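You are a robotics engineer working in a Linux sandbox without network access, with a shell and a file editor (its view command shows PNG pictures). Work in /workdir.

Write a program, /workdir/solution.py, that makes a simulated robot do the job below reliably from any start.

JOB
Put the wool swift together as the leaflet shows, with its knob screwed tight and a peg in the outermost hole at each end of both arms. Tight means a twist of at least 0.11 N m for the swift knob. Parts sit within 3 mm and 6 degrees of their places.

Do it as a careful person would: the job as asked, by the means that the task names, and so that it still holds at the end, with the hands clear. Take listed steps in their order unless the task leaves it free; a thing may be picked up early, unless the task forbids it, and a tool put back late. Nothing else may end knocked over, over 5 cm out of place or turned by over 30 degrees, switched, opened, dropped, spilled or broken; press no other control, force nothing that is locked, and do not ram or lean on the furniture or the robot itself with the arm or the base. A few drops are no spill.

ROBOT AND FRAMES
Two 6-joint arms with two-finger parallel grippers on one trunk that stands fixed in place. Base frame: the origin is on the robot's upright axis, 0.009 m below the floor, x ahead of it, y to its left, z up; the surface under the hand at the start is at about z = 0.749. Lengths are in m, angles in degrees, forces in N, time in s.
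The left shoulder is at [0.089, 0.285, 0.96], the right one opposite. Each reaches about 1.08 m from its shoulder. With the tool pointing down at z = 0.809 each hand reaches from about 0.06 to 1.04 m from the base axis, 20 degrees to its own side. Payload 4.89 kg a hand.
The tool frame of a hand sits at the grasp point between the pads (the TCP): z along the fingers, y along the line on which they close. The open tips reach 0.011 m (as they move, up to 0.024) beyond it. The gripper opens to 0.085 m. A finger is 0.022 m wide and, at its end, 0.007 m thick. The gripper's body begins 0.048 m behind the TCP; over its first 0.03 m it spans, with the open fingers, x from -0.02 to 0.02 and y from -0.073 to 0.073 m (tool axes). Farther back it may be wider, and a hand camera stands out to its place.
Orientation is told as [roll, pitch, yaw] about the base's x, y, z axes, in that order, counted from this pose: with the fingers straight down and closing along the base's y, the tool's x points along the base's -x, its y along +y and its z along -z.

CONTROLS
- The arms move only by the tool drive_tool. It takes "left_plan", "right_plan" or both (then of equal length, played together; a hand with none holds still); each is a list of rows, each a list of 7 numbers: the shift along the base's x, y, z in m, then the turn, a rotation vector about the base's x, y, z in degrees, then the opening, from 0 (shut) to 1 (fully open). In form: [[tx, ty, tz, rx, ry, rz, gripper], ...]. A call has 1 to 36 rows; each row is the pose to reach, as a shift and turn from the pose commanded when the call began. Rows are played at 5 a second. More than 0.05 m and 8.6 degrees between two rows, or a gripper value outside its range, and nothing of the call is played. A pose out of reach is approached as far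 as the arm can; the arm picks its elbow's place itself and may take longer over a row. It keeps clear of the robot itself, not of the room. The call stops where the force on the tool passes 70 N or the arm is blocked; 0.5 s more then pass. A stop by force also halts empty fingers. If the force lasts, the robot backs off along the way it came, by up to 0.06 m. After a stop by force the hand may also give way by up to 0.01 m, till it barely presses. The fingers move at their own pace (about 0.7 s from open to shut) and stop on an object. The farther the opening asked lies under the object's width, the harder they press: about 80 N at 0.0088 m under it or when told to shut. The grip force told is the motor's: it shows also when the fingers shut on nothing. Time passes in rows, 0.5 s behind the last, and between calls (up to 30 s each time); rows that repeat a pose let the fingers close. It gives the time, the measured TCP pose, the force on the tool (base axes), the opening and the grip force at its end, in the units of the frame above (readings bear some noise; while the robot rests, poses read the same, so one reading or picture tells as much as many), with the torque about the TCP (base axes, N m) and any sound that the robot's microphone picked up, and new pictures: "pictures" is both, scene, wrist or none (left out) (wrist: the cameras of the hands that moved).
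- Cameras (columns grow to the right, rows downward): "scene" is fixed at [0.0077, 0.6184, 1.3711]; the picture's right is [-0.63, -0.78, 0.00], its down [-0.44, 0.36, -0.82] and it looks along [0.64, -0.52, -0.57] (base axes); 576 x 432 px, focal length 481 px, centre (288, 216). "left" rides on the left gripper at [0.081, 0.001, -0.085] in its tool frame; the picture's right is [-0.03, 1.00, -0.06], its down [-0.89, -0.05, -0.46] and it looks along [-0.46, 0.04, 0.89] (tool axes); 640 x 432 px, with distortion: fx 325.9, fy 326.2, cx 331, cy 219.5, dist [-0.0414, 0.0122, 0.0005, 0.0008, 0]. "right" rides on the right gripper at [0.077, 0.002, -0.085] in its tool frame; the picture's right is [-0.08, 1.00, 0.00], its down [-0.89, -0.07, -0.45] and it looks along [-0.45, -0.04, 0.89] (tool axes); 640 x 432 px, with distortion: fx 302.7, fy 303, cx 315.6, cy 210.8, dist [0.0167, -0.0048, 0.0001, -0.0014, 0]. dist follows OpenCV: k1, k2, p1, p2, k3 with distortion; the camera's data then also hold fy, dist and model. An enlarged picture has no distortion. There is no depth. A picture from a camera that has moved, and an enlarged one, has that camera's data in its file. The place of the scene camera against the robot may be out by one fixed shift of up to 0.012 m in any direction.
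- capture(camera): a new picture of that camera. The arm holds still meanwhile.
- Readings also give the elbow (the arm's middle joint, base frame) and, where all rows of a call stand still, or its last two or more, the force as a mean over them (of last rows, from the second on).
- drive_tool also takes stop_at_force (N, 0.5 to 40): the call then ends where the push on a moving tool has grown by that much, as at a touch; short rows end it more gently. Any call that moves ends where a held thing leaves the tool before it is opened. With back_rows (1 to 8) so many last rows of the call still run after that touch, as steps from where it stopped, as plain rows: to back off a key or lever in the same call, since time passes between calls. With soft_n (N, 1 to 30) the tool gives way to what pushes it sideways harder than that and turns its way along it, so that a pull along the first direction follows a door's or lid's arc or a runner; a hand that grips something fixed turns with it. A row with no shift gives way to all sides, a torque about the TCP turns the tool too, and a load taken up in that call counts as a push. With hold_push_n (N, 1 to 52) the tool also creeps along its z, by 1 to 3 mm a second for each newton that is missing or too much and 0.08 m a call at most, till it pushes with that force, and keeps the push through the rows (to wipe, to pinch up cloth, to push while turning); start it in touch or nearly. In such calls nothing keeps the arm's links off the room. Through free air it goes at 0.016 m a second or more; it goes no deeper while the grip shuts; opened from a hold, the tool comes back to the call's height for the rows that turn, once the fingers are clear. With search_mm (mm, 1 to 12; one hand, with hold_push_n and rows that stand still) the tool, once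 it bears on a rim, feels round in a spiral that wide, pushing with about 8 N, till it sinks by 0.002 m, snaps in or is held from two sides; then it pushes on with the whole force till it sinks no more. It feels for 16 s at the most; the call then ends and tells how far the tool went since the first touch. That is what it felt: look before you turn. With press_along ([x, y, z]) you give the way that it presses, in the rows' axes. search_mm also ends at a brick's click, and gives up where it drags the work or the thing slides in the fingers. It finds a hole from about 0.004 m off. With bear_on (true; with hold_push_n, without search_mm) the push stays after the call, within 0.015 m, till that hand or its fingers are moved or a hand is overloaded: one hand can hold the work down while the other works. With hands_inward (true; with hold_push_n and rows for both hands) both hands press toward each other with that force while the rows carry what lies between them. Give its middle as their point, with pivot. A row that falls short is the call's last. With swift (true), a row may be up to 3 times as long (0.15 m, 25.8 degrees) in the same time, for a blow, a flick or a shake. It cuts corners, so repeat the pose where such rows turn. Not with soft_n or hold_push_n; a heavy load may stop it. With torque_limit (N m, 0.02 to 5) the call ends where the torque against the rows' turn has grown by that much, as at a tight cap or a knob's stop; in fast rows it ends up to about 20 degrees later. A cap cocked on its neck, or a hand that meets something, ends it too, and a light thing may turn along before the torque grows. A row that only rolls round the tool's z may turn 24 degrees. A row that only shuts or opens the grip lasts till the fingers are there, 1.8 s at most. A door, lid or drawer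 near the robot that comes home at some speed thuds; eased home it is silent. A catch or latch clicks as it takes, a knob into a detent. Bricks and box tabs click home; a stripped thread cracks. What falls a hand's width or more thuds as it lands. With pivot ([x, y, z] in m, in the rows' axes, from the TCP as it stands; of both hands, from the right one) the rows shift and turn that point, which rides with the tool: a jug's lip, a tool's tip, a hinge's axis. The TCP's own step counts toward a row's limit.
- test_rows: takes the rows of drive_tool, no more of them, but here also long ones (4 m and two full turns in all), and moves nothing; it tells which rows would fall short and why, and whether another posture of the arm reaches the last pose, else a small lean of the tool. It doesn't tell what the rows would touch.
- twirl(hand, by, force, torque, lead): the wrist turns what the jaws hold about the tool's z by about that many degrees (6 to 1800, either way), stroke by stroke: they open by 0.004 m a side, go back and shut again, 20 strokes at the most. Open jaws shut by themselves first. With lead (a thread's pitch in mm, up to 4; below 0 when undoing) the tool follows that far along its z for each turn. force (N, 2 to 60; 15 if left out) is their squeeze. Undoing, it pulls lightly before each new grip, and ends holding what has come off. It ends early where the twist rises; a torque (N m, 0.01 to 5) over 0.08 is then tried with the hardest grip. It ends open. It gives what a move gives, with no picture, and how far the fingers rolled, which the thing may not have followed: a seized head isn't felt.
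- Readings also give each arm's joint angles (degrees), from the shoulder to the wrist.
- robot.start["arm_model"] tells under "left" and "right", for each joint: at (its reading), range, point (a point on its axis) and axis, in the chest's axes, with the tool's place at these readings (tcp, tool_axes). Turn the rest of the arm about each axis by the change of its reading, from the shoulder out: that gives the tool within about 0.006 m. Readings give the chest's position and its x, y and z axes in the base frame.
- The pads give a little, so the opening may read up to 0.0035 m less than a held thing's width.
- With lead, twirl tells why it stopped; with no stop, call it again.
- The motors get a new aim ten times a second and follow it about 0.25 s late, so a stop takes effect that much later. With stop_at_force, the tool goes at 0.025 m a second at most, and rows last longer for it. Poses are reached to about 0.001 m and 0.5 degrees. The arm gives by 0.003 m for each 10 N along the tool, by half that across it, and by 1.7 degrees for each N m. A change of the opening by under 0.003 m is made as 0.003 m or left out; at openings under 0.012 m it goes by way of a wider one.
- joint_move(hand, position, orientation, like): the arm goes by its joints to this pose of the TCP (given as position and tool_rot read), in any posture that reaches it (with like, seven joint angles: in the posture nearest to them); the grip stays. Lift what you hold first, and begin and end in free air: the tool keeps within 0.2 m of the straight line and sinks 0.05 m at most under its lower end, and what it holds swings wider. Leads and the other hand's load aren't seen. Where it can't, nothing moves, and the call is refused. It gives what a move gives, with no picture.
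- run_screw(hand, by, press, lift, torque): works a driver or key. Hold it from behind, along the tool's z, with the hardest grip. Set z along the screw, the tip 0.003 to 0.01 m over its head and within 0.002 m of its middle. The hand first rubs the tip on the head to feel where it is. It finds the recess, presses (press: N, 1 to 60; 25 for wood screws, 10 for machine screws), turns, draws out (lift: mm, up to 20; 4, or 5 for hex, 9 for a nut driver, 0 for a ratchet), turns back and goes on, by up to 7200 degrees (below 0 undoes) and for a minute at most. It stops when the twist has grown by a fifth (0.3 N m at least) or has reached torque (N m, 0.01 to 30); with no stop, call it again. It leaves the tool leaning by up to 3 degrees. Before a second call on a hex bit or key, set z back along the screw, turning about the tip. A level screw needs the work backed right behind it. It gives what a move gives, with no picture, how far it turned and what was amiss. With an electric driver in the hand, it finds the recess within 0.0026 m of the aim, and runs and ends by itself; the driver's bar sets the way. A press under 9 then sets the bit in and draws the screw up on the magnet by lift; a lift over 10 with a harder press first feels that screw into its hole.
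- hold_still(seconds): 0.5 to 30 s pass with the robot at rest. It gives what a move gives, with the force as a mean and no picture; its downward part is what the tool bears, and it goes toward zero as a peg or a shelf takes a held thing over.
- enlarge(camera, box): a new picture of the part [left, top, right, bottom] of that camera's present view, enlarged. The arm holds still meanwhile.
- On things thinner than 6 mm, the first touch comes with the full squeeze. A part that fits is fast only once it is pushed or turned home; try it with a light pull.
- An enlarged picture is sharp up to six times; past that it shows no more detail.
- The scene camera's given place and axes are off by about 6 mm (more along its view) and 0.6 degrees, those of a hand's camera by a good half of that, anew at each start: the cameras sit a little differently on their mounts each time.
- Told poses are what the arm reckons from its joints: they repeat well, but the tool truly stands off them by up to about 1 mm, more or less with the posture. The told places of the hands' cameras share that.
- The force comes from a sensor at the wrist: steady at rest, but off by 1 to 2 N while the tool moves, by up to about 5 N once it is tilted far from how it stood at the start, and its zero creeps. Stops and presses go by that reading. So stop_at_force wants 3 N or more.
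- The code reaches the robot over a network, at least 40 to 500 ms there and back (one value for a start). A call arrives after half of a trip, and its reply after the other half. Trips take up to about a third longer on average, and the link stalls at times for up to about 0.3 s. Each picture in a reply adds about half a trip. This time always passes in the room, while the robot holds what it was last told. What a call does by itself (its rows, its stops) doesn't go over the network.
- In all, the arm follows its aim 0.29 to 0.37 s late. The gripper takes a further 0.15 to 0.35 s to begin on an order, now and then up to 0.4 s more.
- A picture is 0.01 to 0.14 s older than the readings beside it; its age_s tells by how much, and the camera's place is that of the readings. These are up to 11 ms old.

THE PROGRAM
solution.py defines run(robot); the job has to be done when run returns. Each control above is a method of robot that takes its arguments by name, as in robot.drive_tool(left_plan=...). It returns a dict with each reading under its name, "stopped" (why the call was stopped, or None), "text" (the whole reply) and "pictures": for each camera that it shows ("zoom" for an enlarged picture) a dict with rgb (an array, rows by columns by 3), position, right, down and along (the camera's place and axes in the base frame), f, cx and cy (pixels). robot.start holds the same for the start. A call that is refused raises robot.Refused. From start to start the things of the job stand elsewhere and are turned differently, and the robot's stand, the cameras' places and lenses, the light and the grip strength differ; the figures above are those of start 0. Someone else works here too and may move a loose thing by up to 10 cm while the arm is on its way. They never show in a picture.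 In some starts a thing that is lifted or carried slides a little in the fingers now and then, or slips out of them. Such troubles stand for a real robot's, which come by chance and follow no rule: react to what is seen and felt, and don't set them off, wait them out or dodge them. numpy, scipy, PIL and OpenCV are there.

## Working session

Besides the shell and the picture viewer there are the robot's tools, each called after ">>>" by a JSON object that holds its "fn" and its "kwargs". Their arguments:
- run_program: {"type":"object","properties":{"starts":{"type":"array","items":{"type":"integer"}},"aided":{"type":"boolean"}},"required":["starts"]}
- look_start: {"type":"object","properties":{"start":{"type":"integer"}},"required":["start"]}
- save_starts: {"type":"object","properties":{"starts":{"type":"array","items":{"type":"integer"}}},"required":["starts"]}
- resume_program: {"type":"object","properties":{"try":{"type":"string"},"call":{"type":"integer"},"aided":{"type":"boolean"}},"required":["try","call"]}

Start 0 reads:
time_s: 0.0
left_position: [0.5077, 0.3793, 1.1169]
left_tool_rot: [-0.1, -0.1, 0.0]
left_ft_force: [0.0, 0.0, 0.0]
left_wrist_torque: [0.0, 0.0, 0.0]
left_width: 0.0853
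left_finger_force: 0.0
left_joint angles: [-12.2, -8.5, 0.0, 101.7, 93.2, 89.9, -12.2]
left_elbow: [0.0, 0.3999, 1.3799]
right_position: [0.5561, -0.0718, 1.0716]
right_tool_rot: [0.1, 0.0, 0.0]
right_ft_force: [0.0, 0.0, 0.0]
right_wrist_torque: [0.0, 0.0, 0.0]
right_width: 0.0853
right_finger_force: 0.2
right_joint angles: [22.3, 14.1, 0.0, 84.5, 98.6, 89.9, 22.3]
right_elbow: [0.1531, -0.374, 1.3719]
chest position: [-0.0, -0.0002, 0.9599]
chest axes: [[1.0, 0.0001, 0.0], [-0.0001, 1.0, 0.0], [0.0, 0.0, 1.0]]
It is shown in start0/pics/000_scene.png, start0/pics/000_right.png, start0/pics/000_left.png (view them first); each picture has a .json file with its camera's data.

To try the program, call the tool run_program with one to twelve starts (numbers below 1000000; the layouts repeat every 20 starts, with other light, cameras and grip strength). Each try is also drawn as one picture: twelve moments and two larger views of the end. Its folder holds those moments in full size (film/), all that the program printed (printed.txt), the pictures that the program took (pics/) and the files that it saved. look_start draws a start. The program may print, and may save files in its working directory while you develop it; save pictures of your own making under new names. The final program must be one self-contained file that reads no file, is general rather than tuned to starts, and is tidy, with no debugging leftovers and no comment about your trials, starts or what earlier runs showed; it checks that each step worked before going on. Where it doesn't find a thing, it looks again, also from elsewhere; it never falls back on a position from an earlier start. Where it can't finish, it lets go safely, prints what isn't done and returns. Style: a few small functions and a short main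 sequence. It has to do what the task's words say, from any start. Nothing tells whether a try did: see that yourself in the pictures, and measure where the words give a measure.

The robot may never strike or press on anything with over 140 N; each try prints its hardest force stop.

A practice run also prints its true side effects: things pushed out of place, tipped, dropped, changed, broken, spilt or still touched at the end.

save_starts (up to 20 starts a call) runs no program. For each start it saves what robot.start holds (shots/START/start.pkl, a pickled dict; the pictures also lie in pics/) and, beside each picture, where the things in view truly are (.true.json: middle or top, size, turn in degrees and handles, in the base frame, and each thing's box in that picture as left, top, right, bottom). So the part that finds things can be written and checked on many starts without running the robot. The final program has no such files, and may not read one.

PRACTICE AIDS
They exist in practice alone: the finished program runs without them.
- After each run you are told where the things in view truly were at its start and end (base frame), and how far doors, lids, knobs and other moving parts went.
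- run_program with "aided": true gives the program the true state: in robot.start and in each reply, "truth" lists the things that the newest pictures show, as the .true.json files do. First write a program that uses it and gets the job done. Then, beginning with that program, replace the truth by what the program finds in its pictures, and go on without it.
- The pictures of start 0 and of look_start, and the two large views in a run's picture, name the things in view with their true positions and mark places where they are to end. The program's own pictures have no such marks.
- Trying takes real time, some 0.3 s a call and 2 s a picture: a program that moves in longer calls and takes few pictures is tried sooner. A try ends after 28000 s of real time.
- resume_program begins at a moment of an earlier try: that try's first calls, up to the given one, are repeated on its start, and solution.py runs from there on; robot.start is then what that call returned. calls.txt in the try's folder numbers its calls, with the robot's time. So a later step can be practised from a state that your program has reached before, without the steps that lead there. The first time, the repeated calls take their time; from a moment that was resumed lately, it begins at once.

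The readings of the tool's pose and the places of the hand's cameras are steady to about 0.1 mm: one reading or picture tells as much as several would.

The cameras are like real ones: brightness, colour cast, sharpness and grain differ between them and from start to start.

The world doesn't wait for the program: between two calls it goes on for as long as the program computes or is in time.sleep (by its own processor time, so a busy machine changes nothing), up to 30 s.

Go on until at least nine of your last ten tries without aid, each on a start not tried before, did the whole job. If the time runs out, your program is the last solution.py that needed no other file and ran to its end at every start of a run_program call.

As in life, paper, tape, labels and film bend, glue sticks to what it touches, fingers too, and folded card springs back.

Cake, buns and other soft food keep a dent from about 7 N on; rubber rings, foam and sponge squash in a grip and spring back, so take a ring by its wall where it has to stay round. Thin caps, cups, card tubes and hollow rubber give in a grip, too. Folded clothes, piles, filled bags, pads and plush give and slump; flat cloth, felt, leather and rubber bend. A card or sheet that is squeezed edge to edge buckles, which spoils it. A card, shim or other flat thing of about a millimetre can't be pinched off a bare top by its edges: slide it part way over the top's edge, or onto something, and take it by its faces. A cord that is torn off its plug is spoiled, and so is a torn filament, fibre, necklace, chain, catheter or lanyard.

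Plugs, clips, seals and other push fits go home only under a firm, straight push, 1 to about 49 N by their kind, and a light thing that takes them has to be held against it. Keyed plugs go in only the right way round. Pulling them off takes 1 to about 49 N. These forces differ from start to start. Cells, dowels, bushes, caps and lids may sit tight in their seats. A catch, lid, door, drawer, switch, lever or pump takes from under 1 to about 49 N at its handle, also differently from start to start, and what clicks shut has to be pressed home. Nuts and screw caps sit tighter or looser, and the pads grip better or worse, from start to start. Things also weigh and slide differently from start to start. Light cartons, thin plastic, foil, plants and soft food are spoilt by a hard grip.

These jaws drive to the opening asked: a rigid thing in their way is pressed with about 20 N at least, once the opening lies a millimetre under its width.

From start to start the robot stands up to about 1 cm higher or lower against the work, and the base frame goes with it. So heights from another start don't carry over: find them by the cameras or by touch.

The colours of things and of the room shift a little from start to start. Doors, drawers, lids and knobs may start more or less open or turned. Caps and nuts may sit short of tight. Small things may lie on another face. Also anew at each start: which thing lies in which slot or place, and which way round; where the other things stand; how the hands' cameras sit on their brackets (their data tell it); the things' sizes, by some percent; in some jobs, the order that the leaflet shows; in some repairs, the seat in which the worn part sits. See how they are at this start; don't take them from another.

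```bash
cd /workdir && ls -laR . | head -50 && cat start0/pics/*.json
```

```text
.:
total 16
drwxr-xr-x  4 agent agent 4096 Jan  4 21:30 .
drwxr-xr-x 22 root  root  4096 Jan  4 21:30 ..
drwxr-xr-x  2 agent agent 4096 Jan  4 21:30 pics
drwxr-xr-x  3 agent agent 4096 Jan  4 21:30 start0

./pics:
total 8
drwxr-xr-x 2 agent agent 4096 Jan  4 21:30 .
drwxr-xr-x 4 agent agent 4096 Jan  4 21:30 ..

./start0:
total 12
drwxr-xr-x 3 agent agent 4096 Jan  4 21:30 .
drwxr-xr-x 4 agent agent 4096 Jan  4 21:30 ..
drwxr-xr-x 2 agent agent 4096 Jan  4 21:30 pics

./start0/pics:
total 1144
drwxr-xr-x 2 agent agent   4096 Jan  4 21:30 .
drwxr-xr-x 3 agent agent   4096 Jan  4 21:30 ..
-rw-r--r-- 1 agent agent    275 Jan  1  1970 000_left.json
-rw-r--r-- 1 agent agent 357228 Jan  1  1970 000_left.png
-rw-r--r-- 1 agent agent    279 Jan  1  1970 000_right.json
-rw-r--r-- 1 agent agent 406569 Jan  1  1970 000_right.png
-rw-r--r-- 1 agent agent    198 Jan  1  1970 000_scene.json
-rw-r--r-- 1 agent agent 379086 Jan  1  1970 000_scene.png
{"position": [0.4247, 0.3802, 1.2007], "right": [0.029, 0.9982, 0.0534], "down": [0.8855, -0.0505, 0.4619], "along": [0.4637, 0.0339, -0.8853], "f": 325.9, "cx": 331.0, "cy": 219.5, "fy": 326.2, "dist": [-0.0414, 0.0122, 0.0005, 0.0008, 0], "model": "radial", "age_s": 0.029}{"position": [0.4788, -0.0698, 1.1557], "right": [0.0757, 0.9971, -0.0009], "down": [0.8918, -0.0672, 0.4474], "along": [0.446, -0.0347, -0.8944], "f": 302.7, "cx": 315.6, "cy": 210.8, "fy": 303.0, "dist": [0.0167, -0.0048, 0.0001, -0.0014, 0], "model": "radial", "age_s": 0.033}{"position": [0.0077, 0.6184, 1.3711], "right": [-0.6317, -0.7752, 0.0], "down": [-0.439, 0.3577, -0.8242], "along": [0.6389, -0.5207, -0.5663], "f": 481.0, "cx": 288.0, "cy": 216.0, "age_s": 0.029}
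```

View /workdir/start0/pics/000_scene.png

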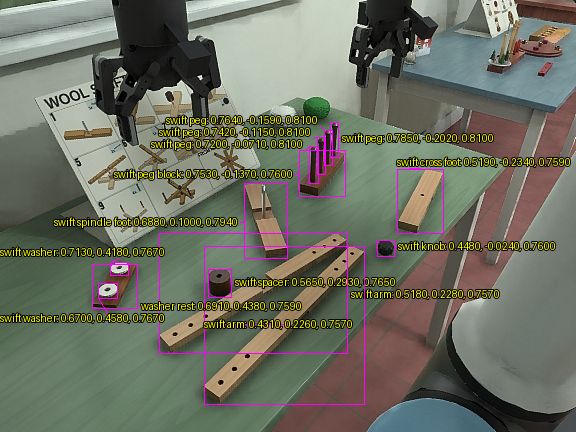

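View /workdir/start0/pics/000_right.png

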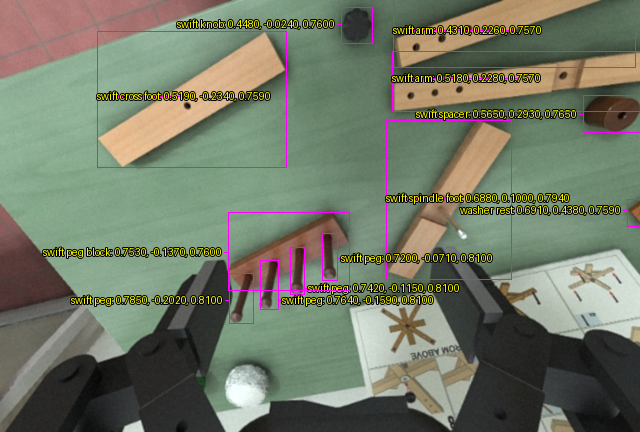

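View /workdir/start0/pics/000_left.png

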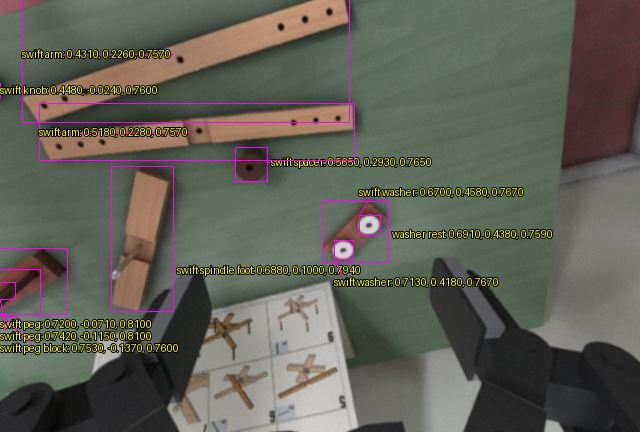

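>>> {"fn": "save_starts", "kwargs": {"starts": [0,1,2,3,4,5,6,7,8,9,10,11,12,13,14,15,16,17,18,19]}}

```text
shots/0: start.pkl, pics/000_scene.true.json, pics/000_right.true.json, pics/000_left.true.json
shots/1: start.pkl, 
shots/2: start.pkl, 
shots/3: start.pkl, 
shots/4: start.pkl, 
shots/5: start.pkl, 
shots/6: start.pkl, 
shots/7: start.pkl, 
shots/8: start.pkl, 
shots/9: start.pkl, 
shots/10: start.pkl, 
shots/11: start.pkl, 
shots/12: start.pkl, 
shots/13: start.pkl, 
shots/14: start.pkl, 
shots/15: start.pkl, 
shots/16: start.pkl, 
shots/17: start.pkl, 
shots/18: start.pkl, 
shots/19: start.pkl, 
```

```bash
cd /workdir && ls -R shots | head -30; cat shots/0/pics/*scene.true.json; nproc; free -g; python3 -c "import cv2, scipy, numpy; print(cv2.__version__, scipy.__version__, numpy.__version__)"; python3 --version; pip list 2>/dev/null
```

```text
shots:
0
1
10
11
12
13
14
15
16
17
18
19
2
3
4
5
6
7
8
9

shots/0:
pics
start.pkl

shots/0/pics:
000_left.json
000_left.png
000_left.true.json
{"time_s": 0.0, "things": [{"name": "swift spindle foot", "centre": [0.688, 0.1, 0.794], "size": [0.255, 0.043, 0.09], "yaw": -26.0, "tilt": 0, "foot_top_z": [0.749, 0.839], "box": [244, 183, 287, 258]}, {"name": "swift cross foot", "centre": [0.519, -0.234, 0.759], "size": [0.255, 0.043, 0.02], "yaw": -66.0, "tilt": 180, "foot_top_z": [0.749, 0.768], "box": [397, 169, 443, 233]}, {"name": "swift spacer", "centre": [0.565, 0.293, 0.765], "size": [0.039, 0.037, 0.033], "yaw": -63.0, "tilt": 0, "foot_top_z": [0.749, 0.782], "box": [208, 269, 231, 297]}, {"name": "swift arm", "centre": [0.518, 0.228, 0.757], "size": [0.411, 0.031, 0.016], "yaw": -87.0, "tilt": 0, "foot_top_z": [0.749, 0.764], "box": [159, 233, 347, 353]}, {"name": "swift arm", "centre": [0.431, 0.226, 0.757], "size":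 [0.411, 0.031, 0.016], "yaw": -77.0, "tilt": 180, "foot_top_z": [0.749, 0.764], "box": [204, 246, 364, 404]}, {"name": "swift washer", "centre": [0.67, 0.458, 0.767], "size": [0.031, 0.03, 0.005], "yaw": 47.0, "tilt": 0, "foot_top_z": [0.764, 0.769], "box": [98, 283, 117, 298]}, {"name": "swift washer", "centre": [0.713, 0.418, 0.767], "size": [0.031, 0.03, 0.005], "yaw": -151.0, "tilt": 0, "foot_top_z": [0.764, 0.769], "box": [110, 262, 128, 275]}, {"name": "swift peg", "centre": [0.72, -0.071, 0.81], "size": [0.017, 0.017, 0.107], "yaw": 72.0, "tilt": 0, "foot_top_z": [0.757, 0.863], "box": [309, 146, 318, 183]}, {"name": "swift peg", "centre": [0.742, -0.115, 0.81], "size": [0.017, 0.017, 0.107], "yaw": 171.0, "tilt": 0, "foot_top_z": [0.757, 0.863], "box": [317, 137, 325, 174]}, {"name": "swift peg", "centre": [0.764, -0.159, 0.81], "size": [0.017, 0.017, 0.107], "yaw": 30.0, "tilt": 0, "foot_top_z": [0.757, 0.863], "box": [324, 130, 332, 165]}, {"name": "swift peg", "centre": [0.785, -0.202, 0.81], "size": [0.017, 0.017, 0.107], "yaw": -33.0, "tilt": 0, "foot_top_z": [0.757, 0.863], "box": [330, 122, 338, 157]}, {"name": "swift knob", "centre": [0.448, -0.024, 0.76], "size": [0.032, 0.032, 0.022], "yaw": -113.0, "tilt": 0, "foot_top_z": [0.749, 0.77], "box": [377, 240, 394, 256]}, {"name": "swift peg block", "centre": [0.753, -0.137, 0.76], "size": [0.196, 0.049, 0.023], "yaw": -64.0, "tilt": 0, "foot_top_z": [0.749, 0.771], "box": [299, 150, 345, 196]}, {"name": "washer rest", "centre": [0.691, 0.438, 0.759], "size": [0.108, 0.043, 0.021], "yaw": -43.0, "tilt": 0, "foot_top_z": [0.749, 0.769], "box": [92, 264, 137, 308]}]}2
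               total        used        free      shared  buff/cache   available
Mem:               3           0           3           0           0           3
Swap:              0           0           0
4.12.0 1.16.1 2.3.5
Python 3.13.15
```

```bash
cd /workdir && mkdir -p work && cat > work/summ.py <<'E'
import json,pickle
import numpy as np
from PIL import Image
for s in range(20):
    th={}
    for c in ['scene','left','right']:
        for t in json.load(open(f'shots/{s}/pics/000_{c}.true.json'))['things']:
            th[(t['name'],tuple(t['centre']))]=t
    st=pickle.load(open(f'shots/{s}/start.pkl','rb'))
    print('---',s, st['left_position'],st['right_position'],st['pictures']['scene']['position'])
    for k,t in th.items():
        print('  ',t['name'],t['centre'],t['size'],t['yaw'],t['tilt'],t['foot_top_z'], {a:b for a,b in t.items() if a not in('name','centre','size','yaw','tilt','foot_top_z','box')})
print({k:(v if k!='pictures' else None) for k,v in st.items()})
for k in range(0,20,6):
    ims=[pickle.load(open(f'shots/{s}/start.pkl','rb'))['pictures']['scene']['rgb'] for s in range(k,min(k+6,20))]
    while len(ims)<6: ims.append(ims[0]*0)
    Image.fromarray(np.vstack([np.hstack(ims[:3]),np.hstack(ims[3:])])).save(f'work/sc{k}.png')
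E
python3 work/summ.py > work/summ.txt; head -75 work/summ.txt; tail -1 work/summ.txt
```

```text
--- 0 [0.5077, 0.3793, 1.1169] [0.5561, -0.0718, 1.0716] [0.0077 0.6184 1.3711]
   swift spindle foot [0.688, 0.1, 0.794] [0.255, 0.043, 0.09] -26.0 0 [0.749, 0.839] {}
   swift cross foot [0.519, -0.234, 0.759] [0.255, 0.043, 0.02] -66.0 180 [0.749, 0.768] {}
   swift spacer [0.565, 0.293, 0.765] [0.039, 0.037, 0.033] -63.0 0 [0.749, 0.782] {}
   swift arm [0.518, 0.228, 0.757] [0.411, 0.031, 0.016] -87.0 0 [0.749, 0.764] {}
   swift arm [0.431, 0.226, 0.757] [0.411, 0.031, 0.016] -77.0 180 [0.749, 0.764] {}
   swift washer [0.67, 0.458, 0.767] [0.031, 0.03, 0.005] 47.0 0 [0.764, 0.769] {}
   swift washer [0.713, 0.418, 0.767] [0.031, 0.03, 0.005] -151.0 0 [0.764, 0.769] {}
   swift peg [0.72, -0.071, 0.81] [0.017, 0.017, 0.107] 72.0 0 [0.757, 0.863] {}
   swift peg [0.742, -0.115, 0.81] [0.017, 0.017, 0.107] 171.0 0 [0.757, 0.863] {}
   swift peg [0.764, -0.159, 0.81] [0.017, 0.017, 0.107] 30.0 0 [0.757, 0.863] {}
   swift peg [0.785, -0.202, 0.81] [0.017, 0.017, 0.107] -33.0 0 [0.757, 0.863] {}
   swift knob [0.448, -0.024, 0.76] [0.032, 0.032, 0.022] -113.0 0 [0.749, 0.77] {}
   swift peg block [0.753, -0.137, 0.76] [0.196, 0.049, 0.023] -64.0 0 [0.749, 0.771] {}
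   washer rest [0.691, 0.438, 0.759] [0.108, 0.043, 0.021] -43.0 0 [0.749, 0.769] {}
   washer rest [0.691, 0.438, 0.759] [0.108, 0.043, 0.021] -43.0 0 [0.749, 0.769] {}Traceback (most recent call last):
  File "/workdir/work/summ.py", line 7, in <module>
    for t in json.load(open(f'shots/{s}/pics/000_{c}.true.json'))['things']:
                       ~~~~^^^^^^^^^^^^^^^^^^^^^^^^^^^^^^^^^^^^^
FileNotFoundError: [Errno 2] No such file or directory: 'shots/1/pics/000_scene.true.json'
```

View /workdir/work/sc0.png

```text
The path /workdir/work/sc0.png does not exist. Please provide a valid path.
```

```bash
cd /workdir && ls shots/1 shots/1/pics shots/2/pics; python3 -c "
import pickle
st=pickle.load(open('shots/1/start.pkl','rb'))
for k,v in st.items():
    if k=='pictures':
        for c,p in v.items(): print(c,{a:b for a,b in p.items() if a!='rgb'})
    else: print(k,v)
"
```

```text
shots/1:
pics
start.pkl

shots/1/pics:
000_left.json
000_left.png
000_right.json
000_right.png
000_scene.json
000_scene.png

shots/2/pics:
000_left.json
000_left.png
000_right.json
000_right.png
000_scene.json
000_scene.png
stopped None
text time_s: 0.0
left_position: [0.529, 0.3538, 1.0485]
left_tool_rot: [0.0, 0.0, -0.1]
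left_ft_force: [0.0, 0.0, 0.0]
left_wrist_torque: [0.0, 0.0, 0.0]
left_width: 0.0851
left_finger_force: 0.1
left_joint angles: [-8.4, -3.6, 0.0, 107.4, 103.9, 90.0, -8.5]
left_elbow: [0.035, 0.409, 1.3841]
right_position: [0.5497, -0.1112, 1.1078]
right_tool_rot: [0.0, 0.0, 0.0]
right_ft_force: [0.0, 0.0, 0.0]
right_wrist_torque: [0.0, 0.0, 0.0]
right_width: 0.0851
right_finger_force: 0.0
right_joint angles: [18.9, 9.8, 0.0, 84.5, 94.3, 90.0, 18.9]
right_elbow: [0.1259, -0.39, 1.3788]
chest position: [-0.0002, -0.0001, 0.96]
chest axes: [[1.0, -0.0003, 0.0], [0.0003, 1.0, 0.0], [0.0, 0.0, 1.0]]
time_s 0.0
left_position [0.529, 0.3538, 1.0485]
left_tool_rot [0.0, 0.0, -0.1]
left_ft_force [0.0, 0.0, 0.0]
left_wrist_torque [0.0, 0.0, 0.0]
left_width 0.0851
left_finger_force 0.1
left_joint angles [-8.4, -3.6, 0.0, 107.4, 103.9, 90.0, -8.5]
left_elbow [0.035, 0.409, 1.3841]
right_position [0.5497, -0.1112, 1.1078]
right_tool_rot [0.0, 0.0, 0.0]
right_ft_force [0.0, 0.0, 0.0]
right_wrist_torque [0.0, 0.0, 0.0]
right_width 0.0851
right_finger_force 0.0
right_joint angles [18.9, 9.8, 0.0, 84.5, 94.3, 90.0, 18.9]
right_elbow [0.1259, -0.39, 1.3788]
chest position [-0.0002, -0.0001, 0.96]
chest axes [[1.0, -0.0003, 0.0], [0.0003, 1.0, 0.0], [0.0, 0.0, 1.0]]
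scene {'position': array([0.1804, 0.935 , 1.1974]), 'right': array([-0.8221, -0.5694,  0.    ]), 'down': array([-0.2087,  0.3013, -0.9304]), 'along': array([ 0.5298, -0.7648, -0.3665]), 'f': 585.6, 'cx': 288.0, 'cy': 216.0, 'age_s': 0.073}
right {'position': array([ 0.4646, -0.1163,  1.1924]), 'right': array([-0.0148,  0.9985, -0.0533]), 'down': array([0.8959, 0.037 , 0.4426]), 'along': array([ 0.4439, -0.0412, -0.8951]), 'f': 315.8, 'cx': 303.5, 'cy': 221.7, 'fy': 315.5, 'dist': array([ 0.0135,  0.0006,  0.0019, -0.0009,  0.    ]), 'model': 'radial', 'age_s': 0.093}
left {'position': array([0.4486, 0.3487, 1.1275]), 'right': array([0.0919, 0.9954, 0.0282]), 'down': array([ 0.928 , -0.0959,  0.36  ]), 'along': array([ 0.3611, -0.0069, -0.9326]), 'f': 286.9, 'cx': 318.7, 'cy': 215.2, 'fy': 287.6, 'dist': array([-0.0087, -0.0109,  0.0001, -0.    ,  0.    ]), 'model': 'radial', 'age_s': 0.087}
arm_model {'left': {'at': [-8.44, -3.6, 0.0, 107.44, 103.86, 90.0, -8.48], 'range': [[-170.0, 170.0], [-95.0, 112.0], [0.0, 0.0], [2.0, 164.0], [-66.0, 273.0], [-170.0, 170.0], [-175.0, 175.0]], 'point': [[0.06, 0.42, 0.0], [0.0803, 0.2835, 0.0], [0.0803, 0.2835, 0.0], [0.0346, 0.4092, 0.4242], [0.4111, 0.465, 0.3304], [0.4298, 0.3394, 0.3304], [0.5287, 0.3541, 0.2305]], 'axis': [[0.0, 0.0, -1.0], [-0.1468, 0.9892, 0.0], [0.0, 0.0, 0.0], [-0.1468, 0.9892, 0.0], [0.1468, -0.9892, 0.0], [0.9892, 0.1468, 0.0005], [-0.0005, -0.0001, 1.0]], 'slides': [False, False, False, False, False, False, False], 'tcp': [0.5288, 0.3541, 0.0884], 'tool_axes': [[-1.0, 0.0006, -0.0005], [0.0006, 1.0, 0.0001], [0.0005, 0.0001, -1.0]]}, 'right': {'at': [18.86, 9.76, 0.0, 84.49, 94.3, 89.97, 18.88], 'range': [[-170.0, 170.0], [-95.0, 112.0], [0.0, 0.0], [2.0, 164.0], [-66.0, 273.0], [-170.0, 170.0], [-175.0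, 175.0]], 'point': [[0.06, -0.42, 0.0], [0.0154, -0.2894, 0.0], [0.0154, -0.2894, 0.0], [0.1259, -0.3901, 0.4188], [0.4959, -0.2637, 0.3898], [0.4548, -0.1436, 0.3898], [0.5495, -0.1112, 0.2899]], 'axis': [[0.0, 0.0, 1.0], [-0.3232, 0.9463, 0.0], [0.0, 0.0, 0.0], [-0.3232, 0.9463, 0.0], [0.3232, -0.9463, 0.0], [-0.9463, -0.3232, -0.0008], [0.0007, 0.0007, -1.0]], 'slides': [False, False, False, False, False, False, False], 'tcp': [0.5496, -0.1111, 0.1478], 'tool_axes': [[-1.0, 0.0005, -0.0006], [0.0005, 1.0, 0.0007], [0.0007, 0.0007, -1.0]]}}
```

```bash
cd /workdir && find shots -name '*.true.json' | head -20; cat > work/summ.py <<'E'
import json,pickle
import numpy as np
from PIL import Image
for s in range(20):
    st=pickle.load(open(f'shots/{s}/start.pkl','rb'))
    print('---',s, st['left_position'],st['right_position'],st['pictures']['scene']['position'],st['pictures']['scene']['f'])
for k in range(0,20,6):
    ims=[pickle.load(open(f'shots/{s}/start.pkl','rb'))['pictures']['scene']['rgb'] for s in range(k,min(k+6,20))]
    while len(ims)<6: ims.append(ims[0]*0)
    Image.fromarray(np.vstack([np.hstack(ims[:3]),np.hstack(ims[3:])])).save(f'work/sc{k}.png')
E
python3 work/summ.py
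```

```text
shots/0/pics/000_scene.true.json
shots/0/pics/000_right.true.json
shots/0/pics/000_left.true.json
--- 0 [0.5077, 0.3793, 1.1169] [0.5561, -0.0718, 1.0716] [0.0077 0.6184 1.3711] 481.0
--- 1 [0.529, 0.3538, 1.0485] [0.5497, -0.1112, 1.1078] [0.1804 0.935  1.1974] 585.6
--- 2 [0.6393, 0.3124, 1.0257] [0.5599, -0.208, 1.0579] [ 0.1449 -1.116   2.0988] 593.5
--- 3 [0.6514, 0.3601, 1.0835] [0.5511, -0.101, 1.0677] [0.2533 0.7065 1.458 ] 593.5
--- 4 [0.4967, 0.33, 1.0756] [0.5495, -0.1115, 1.0461] [ 0.2699 -0.6418  1.379 ] 457.0
--- 5 [0.58, 0.2171, 1.0491] [0.6185, -0.347, 1.0658] [ 0.5835 -0.7371  1.4893] 452.5
--- 6 [0.6759, 0.4036, 1.067] [0.6087, -0.1276, 1.0399] [ 0.3241 -1.1569  1.8339] 593.5
--- 7 [0.697, 0.3566, 1.0508] [0.5432, -0.1384, 1.1054] [ 0.6296 -0.5569  1.5695] 409.5
--- 8 [0.6168, 0.3626, 1.0411] [0.5525, -0.0967, 1.0941] [ 0.3973 -0.6067  1.3655] 426.3
--- 9 [0.5423, 0.144, 1.1047] [0.593, -0.3967, 1.0765] [ 0.0787 -0.6982  1.4141] 456.7
--- 10 [0.632, 0.2351, 1.0436] [0.6067, -0.2939, 1.017] [0.7454 0.7628 1.416 ] 397.0
--- 11 [0.5262, 0.1919, 1.0675] [0.5922, -0.2212, 1.0375] [0.5455 0.7191 1.5078] 393.3
--- 12 [0.5553, 0.0766, 1.0983] [0.5166, -0.3681, 1.0369] [ 0.4085 -0.145   1.8159] 538.3
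--- 13 [0.5465, 0.5182, 1.0154] [0.5563, -0.0713, 1.0534] [-0.0419  1.1164  2.144 ] 593.5
--- 14 [0.5988, 0.3208, 1.0446] [0.5942, -0.1694, 1.0386] [0.2182 0.7309 1.4117] 525.9
--- 15 [0.5549, 0.0772, 1.0393] [0.6367, -0.3983, 1.085] [0.4115 0.2617 1.6842] 518.0
--- 16 [0.5327, 0.1775, 1.0276] [0.5088, -0.3725, 1.1075] [0.5393 0.4683 1.5728] 409.2
--- 17 [0.5209, 0.5263, 1.0208] [0.5596, 0.0259, 1.0818] [ 0.1787 -0.7438  1.5662] 593.5
--- 18 [0.5002, 0.253, 1.0463] [0.5393, -0.154, 1.1206] [0.371  0.7724 1.4967] 387.0
--- 19 [0.5819, 0.1451, 1.077] [0.6381, -0.27, 1.0456] [0.4492 0.9233 2.2322] 593.5
```

View /workdir/work/sc0.png

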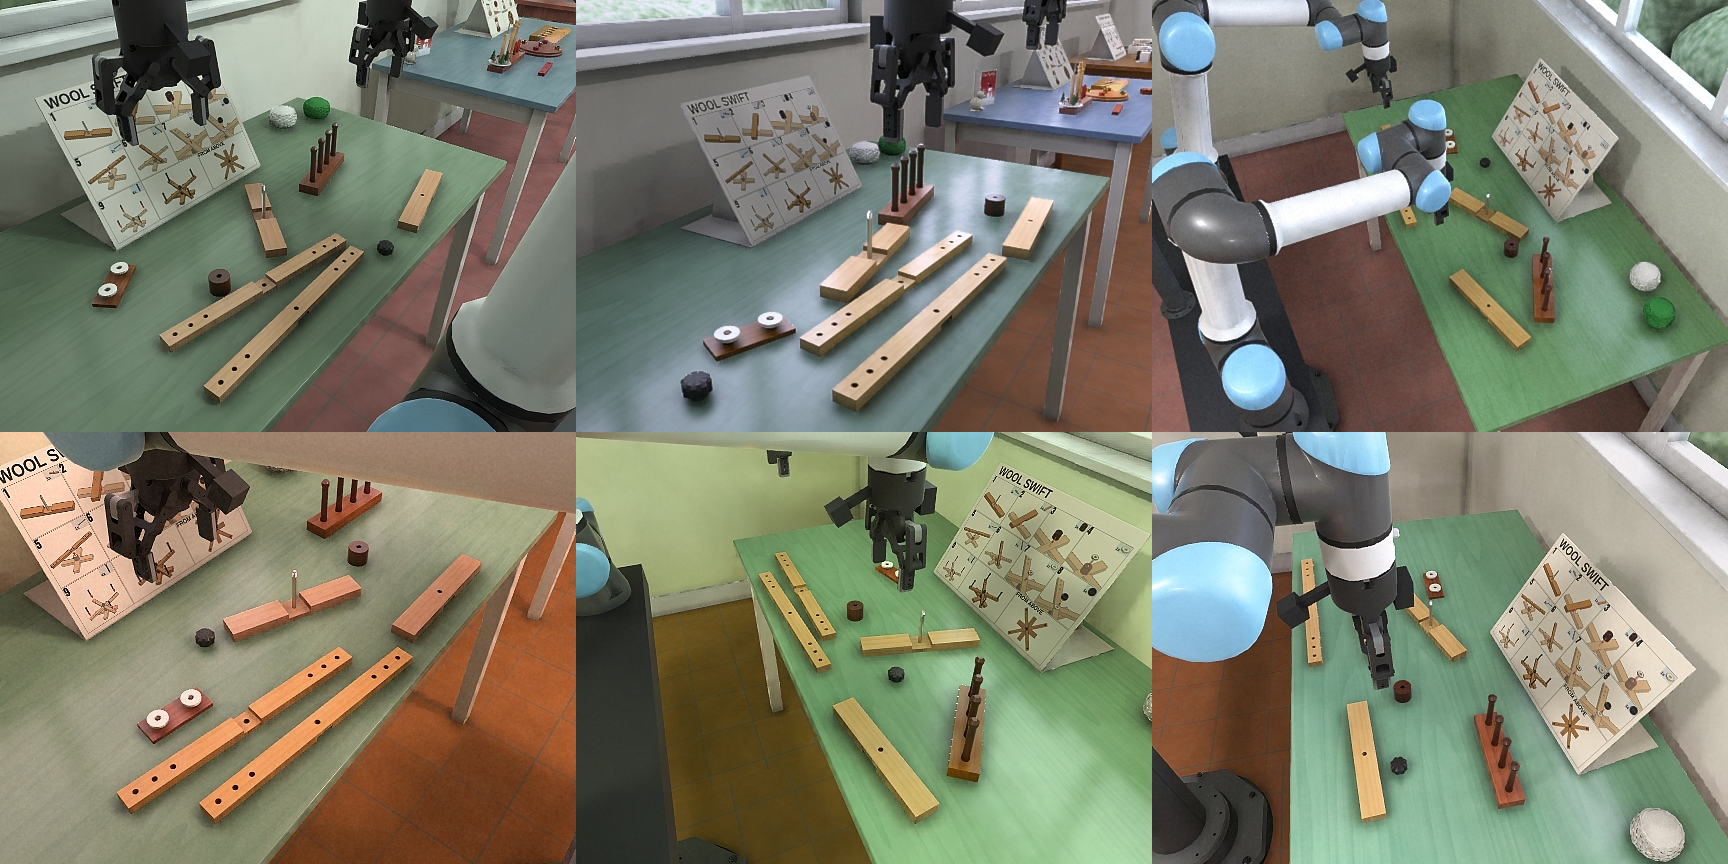

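View /workdir/work/sc6.png

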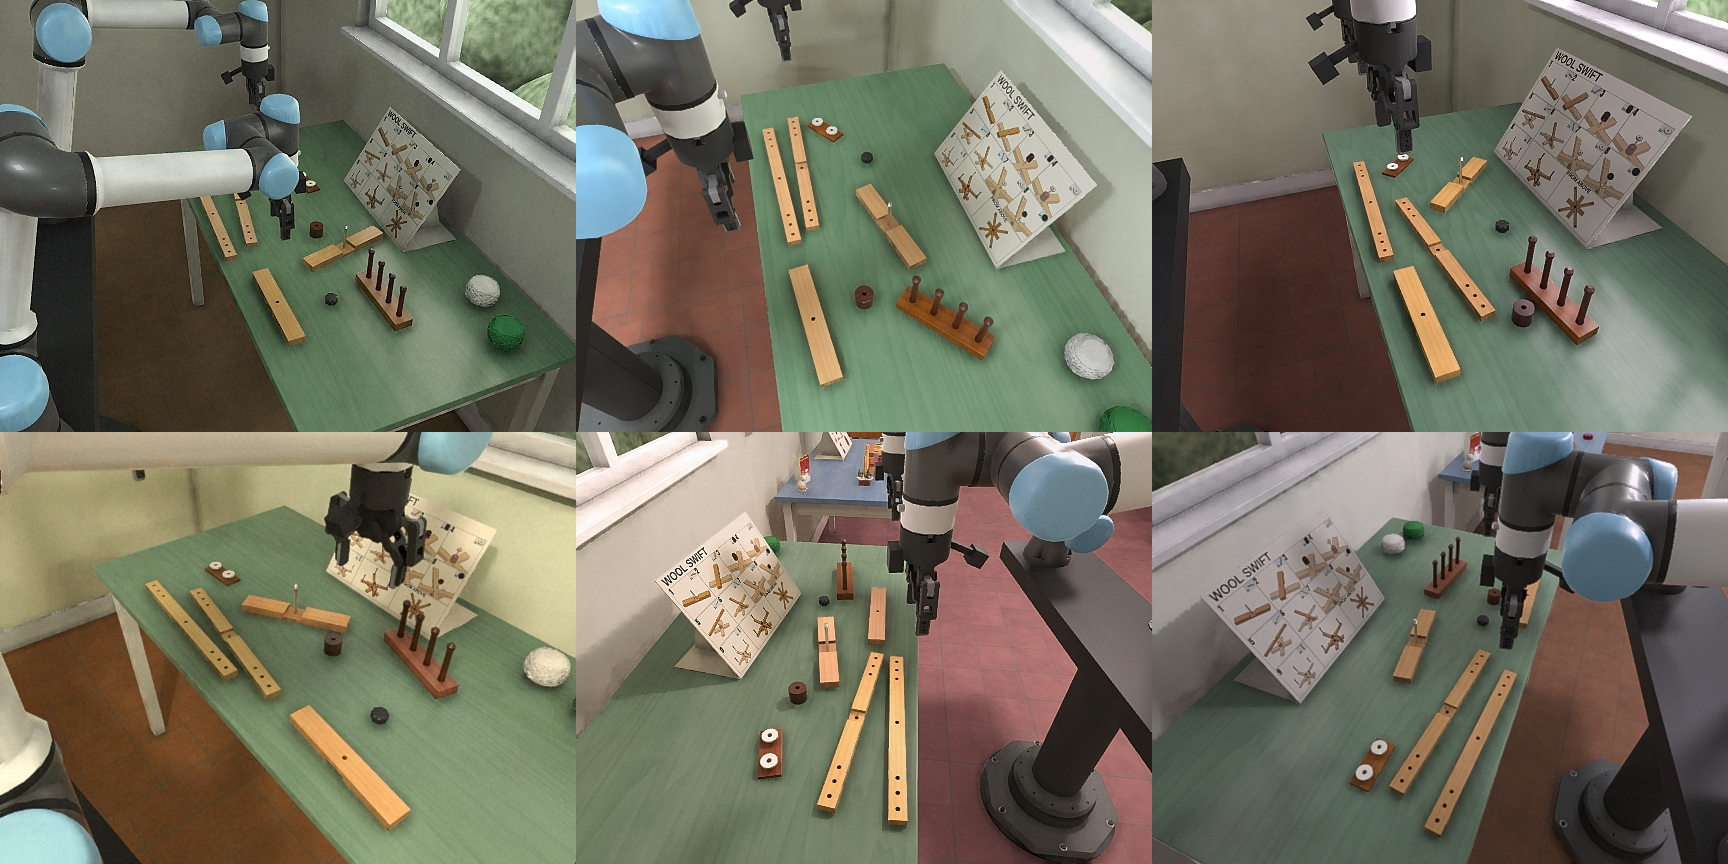

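View /workdir/work/sc12.png

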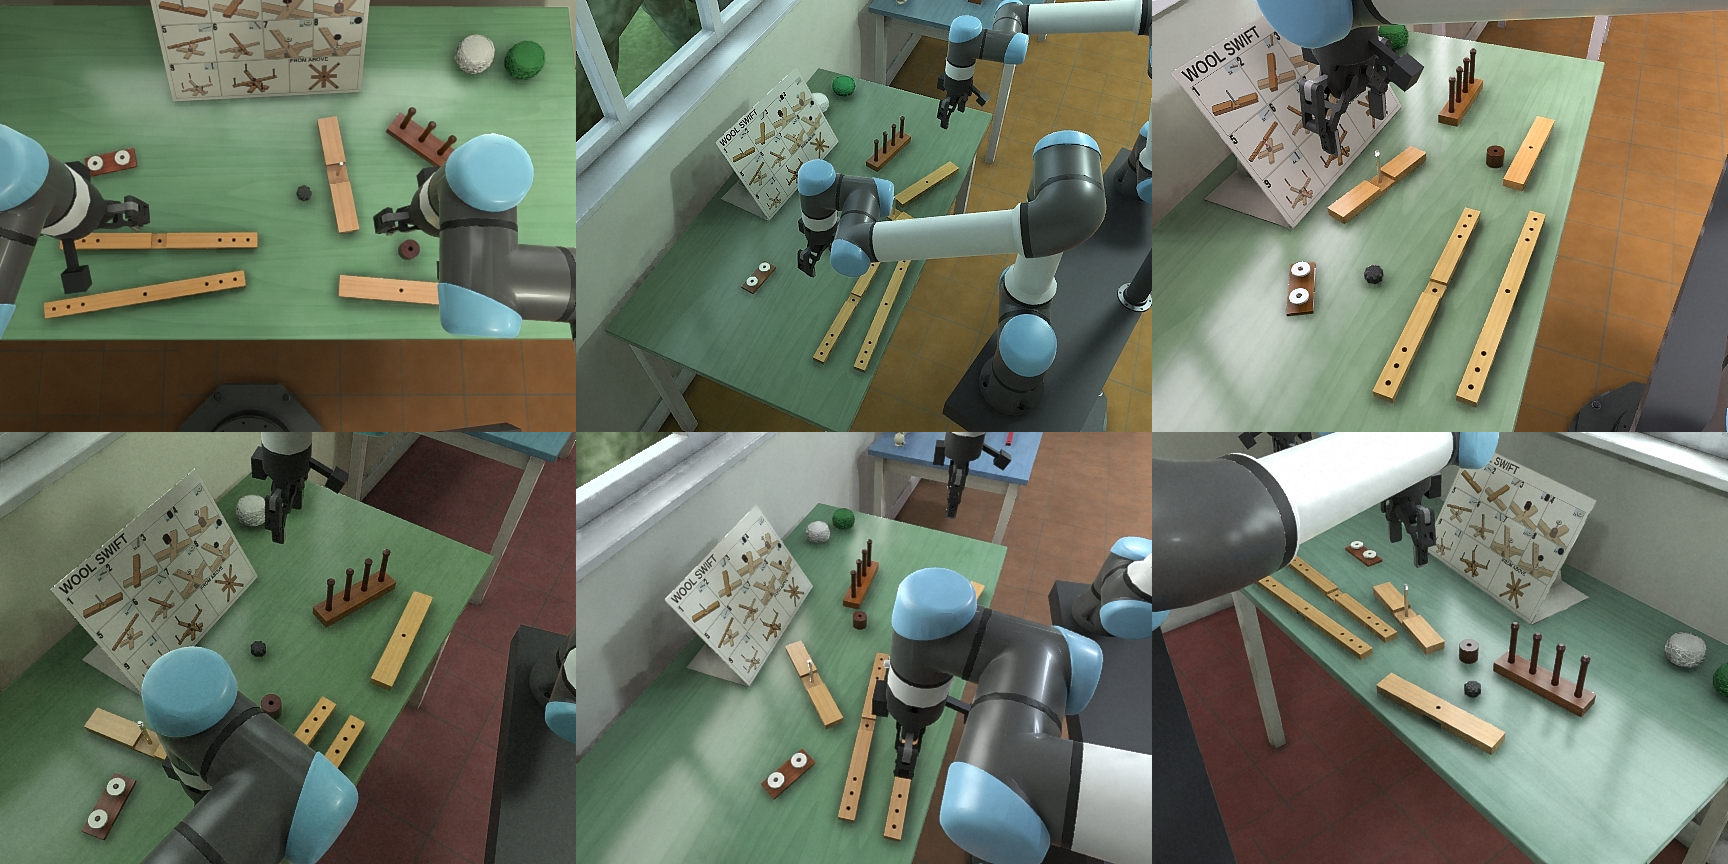

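```bash
cd /workdir && cat > solution.py <<'E'
import numpy as np, json
from PIL import Image
from scipy.spatial.transform import Rotation as Rot
def run(robot):
    print(json.dumps(robot.start.get('truth'),indent=0)[:3000])
    p=np.array(robot.start['left_position'])
    d=np.array([0.62,0.22,1.12])-p
    n=8
    r=robot.drive_tool(left_plan=[[*(d*(i+1)/n),0,-25*(i+1)/n,0,1] for i in range(n)],pictures='both')
    print(r['text'])
    print(r.keys())
    Image.fromarray(r['pictures']['left']['rgb']).save('l.png')
    for i,b in enumerate([[150,60,490,290]]):
        z=robot.enlarge(camera='left',box=b)
        print(z['text'], {k:v for k,v in z['pictures']['zoom'].items() if k!='rgb'}, z['pictures']['zoom']['rgb'].shape)
        Image.fromarray(z['pictures']['zoom']['rgb'][::-1,::-1]).save(f'z{i}.png')
E
```

```text
(no output)
```

>>> {"fn": "run_program", "kwargs": {"starts": [0], "aided": true}}

```text
start 0: the program ran to its end; ended at 3 s after 2 calls; force stops 0; side effects: none; picture: runs/002_start0/film.png
truly, at the start (base frame, m): swift spindle foot middle [0.688, 0.1, 0.794], turned -26.0 degrees; swift cross foot middle [0.519, -0.234, 0.759], turned -66.0 degrees; swift spacer middle [0.565, 0.293, 0.765], turned -63.0 degrees; swift arm middle [0.518, 0.228, 0.757], turned -87.0 degrees; swift arm middle [0.431, 0.226, 0.757], turned -77.0 degrees; swift washer middle [0.67, 0.458, 0.767], turned 47.0 degrees; swift washer middle [0.713, 0.418, 0.767], turned -151.0 degrees; swift peg middle [0.72, -0.071, 0.81], turned 72.0 degrees; swift peg middle [0.742, -0.115, 0.81], turned 171.0 degrees; swift peg middle [0.764, -0.159, 0.81], turned 30.0 degrees; swift peg middle [0.785, -0.202, 0.81], turned -33.0 degrees; swift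 knob middle [0.448, -0.024, 0.76], turned -113.0 degrees; swift peg block middle [0.753, -0.137, 0.76], turned -64.0 degrees; washer rest middle [0.691, 0.438, 0.759], turned -43.0 degrees
truly, at the end (base frame, m): swift spindle foot middle [0.688, 0.1, 0.794], turned -26.0 degrees; swift cross foot middle [0.519, -0.234, 0.759], turned -66.0 degrees; swift spacer middle [0.565, 0.293, 0.765], turned -63.0 degrees; swift arm middle [0.518, 0.228, 0.757], turned -87.0 degrees; swift arm middle [0.431, 0.226, 0.757], turned -77.0 degrees; swift washer middle [0.67, 0.458, 0.767], turned 47.0 degrees; swift washer middle [0.713, 0.418, 0.767], turned -151.0 degrees; swift peg middle [0.72, -0.071, 0.81], turned 72.0 degrees; swift peg middle [0.742, -0.115, 0.81], turned 171.0 degrees; swift peg middle [0.764, -0.159, 0.81], turned 30.0 degrees; swift peg middle [0.785, -0.202, 0.81], turned -33.0 degrees; swift knob middle [0.448, -0.024, 0.76], turned -113.0 degrees; swift peg block middle [0.753, -0.137, 0.76], turned -64.0 degrees; wool swift leaflet middle [0.933, 0.201, 0.889], turned -77.0 degrees; washer rest middle [0.691, 0.438, 0.759], turned -43.0 degrees

0.81
],
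"size": [
0.017,
0.017,
0.107
],
"yaw": 72.0,
"tilt": 0,
"foot_top_z": [
0.757,
0.863
]
},
{
"name": "swift peg",
"centre": [
0.742,
-0.115,
0.81
],
"size": [
0.017,
0.017,
0.107
],
"yaw": 171.0,
"tilt": 0,
"foot_top_z": [
0.757,
0.863
]
},
{
"name": "swift peg",
"centre": [
0.764,
-0.159,
0.81
],
"size": [
0.017,
0.017,
0.107
],
"yaw": 30.0,
"tilt": 0,
"foot_top_z": [
0.757,
0.863
]
},
{
"name": "swift peg",
"centre": [
0.785,
-0.202,
0.81
],
"size": [
0.017,
0.017,
0.107
],
"yaw": -33.0,
"tilt": 0,
"foot_top_z": [
0.757,
0.863
]
},
{
"name": "swift knob",
"centre": [
0.448,
-0.024,
0.76
],
"size": [
0.032,
0.032,
0.022
],
"yaw": -113.0,
"tilt": 0,
"foot_top_z": [
0.749,
0.77
]
},
{
"name": "swift peg block",
"centre": [
0.753,
-0.137,
0.76
],
"size": [
0.196,
0.049,
0.023
],
"yaw": -64.0,
"tilt": 0,
"foot_top_z": [
0.749,
0.771
]
},
{
"name": "washer rest",
"centre": [
0.691,
0.438,
0.759
],
"size": [
0.108,
0.043,
0.021
],
"yaw": -43.0,
"tilt": 0,
"foot_top_z": [
0.749,
0.769
]
}
]
time_s: 2.3
left_position: [0.6203, 0.2194, 1.1197]
left_tool_rot: [-0.2, -25.1, 0.3]
left_ft_force: [0.0, -0.7, 0.0]
left_wrist_torque: [0.12, 0.03, 0.03]
left_width: 0.0853
left_finger_force: 0.1
left_joint angles: [8.1, 1.1, 0.0, 101.8, 127.8, 93.4, 7.6]
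left_elbow: [0.0667, 0.4119, 1.3851]
right_position: [0.5561, -0.0717, 1.0715]
right_tool_rot: [0.0, 0.0, 0.0]
right_ft_force: [0.2, -0.2, 0.1]
right_wrist_torque: [0.04, 0.03, 0.0]
right_width: 0.0853
right_finger_force: 0.1
right_joint angles: [22.3, 14.1, 0.0, 84.5, 98.6, 89.9, 22.3]
right_elbow: [0.1531, -0.374, 1.3719]
left joints allow a turn about the tool's z of: [180.0, -160.0]
chest position: [-0.0, -0.0002, 0.9599]
chest axes: [[1.0, 0.0, 0.0], [0.0, 1.0, 0.0], [0.0, 0.0, 1.0]]
dict_keys(['stopped', 'text', 'time_s', 'left_position', 'left_tool_rot', 'left_ft_force', 'left_wrist_torque', 'left_width', 'left_finger_force', 'left_joint angles', 'left_elbow', 'right_position', 'right_tool_rot', 'right_ft_force', 'right_wrist_torque', 'right_width', 'right_finger_force', 'right_joint angles', 'right_elbow', "left joints allow a turn about the tool's z of", 'chest position', 'chest axes', 'truth', 'pictures'])
1.85 times; it has an f, cx and cy of its own {'position': array([0.5097, 0.2202, 1.1607]), 'right': array([-1.000e-04,  9.983e-01,  5.850e-02]), 'down': array([ 0.6068, -0.0464,  0.7935]), 'along': array([ 0.7948,  0.0356, -0.6057]), 'f': 601.6, 'cx': 341.5, 'cy': 301.9, 'age_s': 0.046} (435, 640, 3)
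```

```bash
cd /workdir && ls -R runs; cat runs/002_start0/calls.txt
```

```text
runs:
002_start0

runs/002_start0:
calls.txt
film
film.png
l.png
pics
printed.txt
solution.py
z0.png

runs/002_start0/film:
00_0s.png
01_0s.png
02_0s.png
03_2s.png
04_2s.png
05_2s.png
06_2s.png
07_2s.png
08_2s.png
09_3s.png
10_3s.png
11_3s.png

runs/002_start0/pics:
000_left.json
000_left.png
000_right.json
000_right.png
000_scene.json
000_scene.png
001_left.json
001_left.png
001_scene.json
001_scene.png
002_zoom.json
002_zoom.png
1 2.3 s drive_tool
2 2.8 s enlarge
```

View /workdir/runs/002_start0/z0.png

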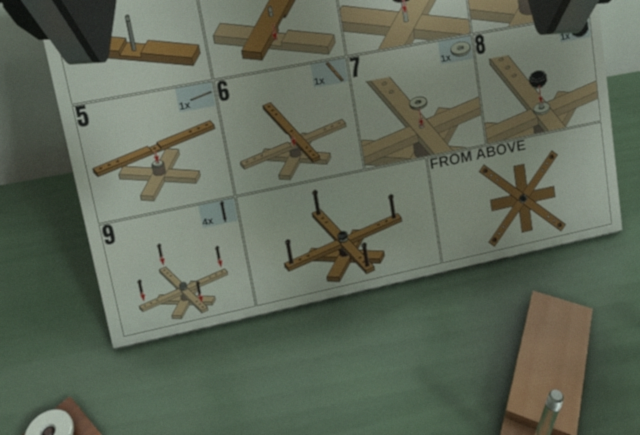

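```bash
cd /workdir && cat > solution.py <<'E'
import numpy as np, json
from PIL import Image
from scipy.spatial.transform import Rotation as Rot
def run(robot):
    p=np.array(robot.start['left_position'])
    d=np.array([0.66,0.16,1.16])-p
    n=10
    r=robot.drive_tool(left_plan=[[*(d*(i+1)/n),0,-40*(i+1)/n,0,1] for i in range(n)],pictures='both')
    r=robot.drive_tool(left_plan=[[0,0,0,0,0,6*(i+1),1] for i in range(2)],pictures='both')
    Image.fromarray(r['pictures']['left']['rgb'][::-1,::-1]).save('l.png')
    ims=[]
    for i,b in enumerate([[330,145,500,260],[160,145,330,260],[330,30,500,145],[160,30,330,145]]):
        z=robot.enlarge(camera='left',box=b)
        ims.append(z['pictures']['zoom']['rgb'][::-1,::-1])
    Image.fromarray(np.vstack([np.hstack(ims[:2]),np.hstack(ims[2:])])).save('z.png')
E
```

```text
(no output)
```

>>> {"fn": "run_program", "kwargs": {"starts": [0], "aided": true}}

```text
start 0: the program ran to its end; ended at 5 s after 6 calls; force stops 0; side effects: none; picture: runs/003_start0/film.png
truly, at the start (base frame, m): swift spindle foot middle [0.688, 0.1, 0.794], turned -26.0 degrees; swift cross foot middle [0.519, -0.234, 0.759], turned -66.0 degrees; swift spacer middle [0.565, 0.293, 0.765], turned -63.0 degrees; swift arm middle [0.518, 0.228, 0.757], turned -87.0 degrees; swift arm middle [0.431, 0.226, 0.757], turned -77.0 degrees; swift washer middle [0.67, 0.458, 0.767], turned 47.0 degrees; swift washer middle [0.713, 0.418, 0.767], turned -151.0 degrees; swift peg middle [0.72, -0.071, 0.81], turned 72.0 degrees; swift peg middle [0.742, -0.115, 0.81], turned 171.0 degrees; swift peg middle [0.764, -0.159, 0.81], turned 30.0 degrees; swift peg middle [0.785, -0.202, 0.81], turned -33.0 degrees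; swift knob middle [0.448, -0.024, 0.76], turned -113.0 degrees; swift peg block middle [0.753, -0.137, 0.76], turned -64.0 degrees; washer rest middle [0.691, 0.438, 0.759], turned -43.0 degrees
truly, at the end (base frame, m): swift spindle foot middle [0.688, 0.1, 0.794], turned -26.0 degrees; swift cross foot middle [0.519, -0.234, 0.759], turned -66.0 degrees; swift spacer middle [0.565, 0.293, 0.765], turned -63.0 degrees; swift arm middle [0.518, 0.228, 0.757], turned -87.0 degrees; swift arm middle [0.431, 0.226, 0.757], turned -77.0 degrees; swift washer middle [0.67, 0.458, 0.767], turned 47.0 degrees; swift washer middle [0.713, 0.418, 0.767], turned -151.0 degrees; swift peg middle [0.72, -0.071, 0.81], turned 72.0 degrees; swift peg middle [0.742, -0.115, 0.81], turned 171.0 degrees; swift peg middle [0.764, -0.159, 0.81], turned 30.0 degrees; swift peg middle [0.785, -0.202, 0.81], turned -33.0 degrees; swift knob middle [0.448, -0.024, 0.76], turned -113.0 degrees; swift peg block middle [0.753, -0.137, 0.76], turned -64.0 degrees; wool swift leaflet middle [0.933, 0.201, 0.889], turned -77.0 degrees
```

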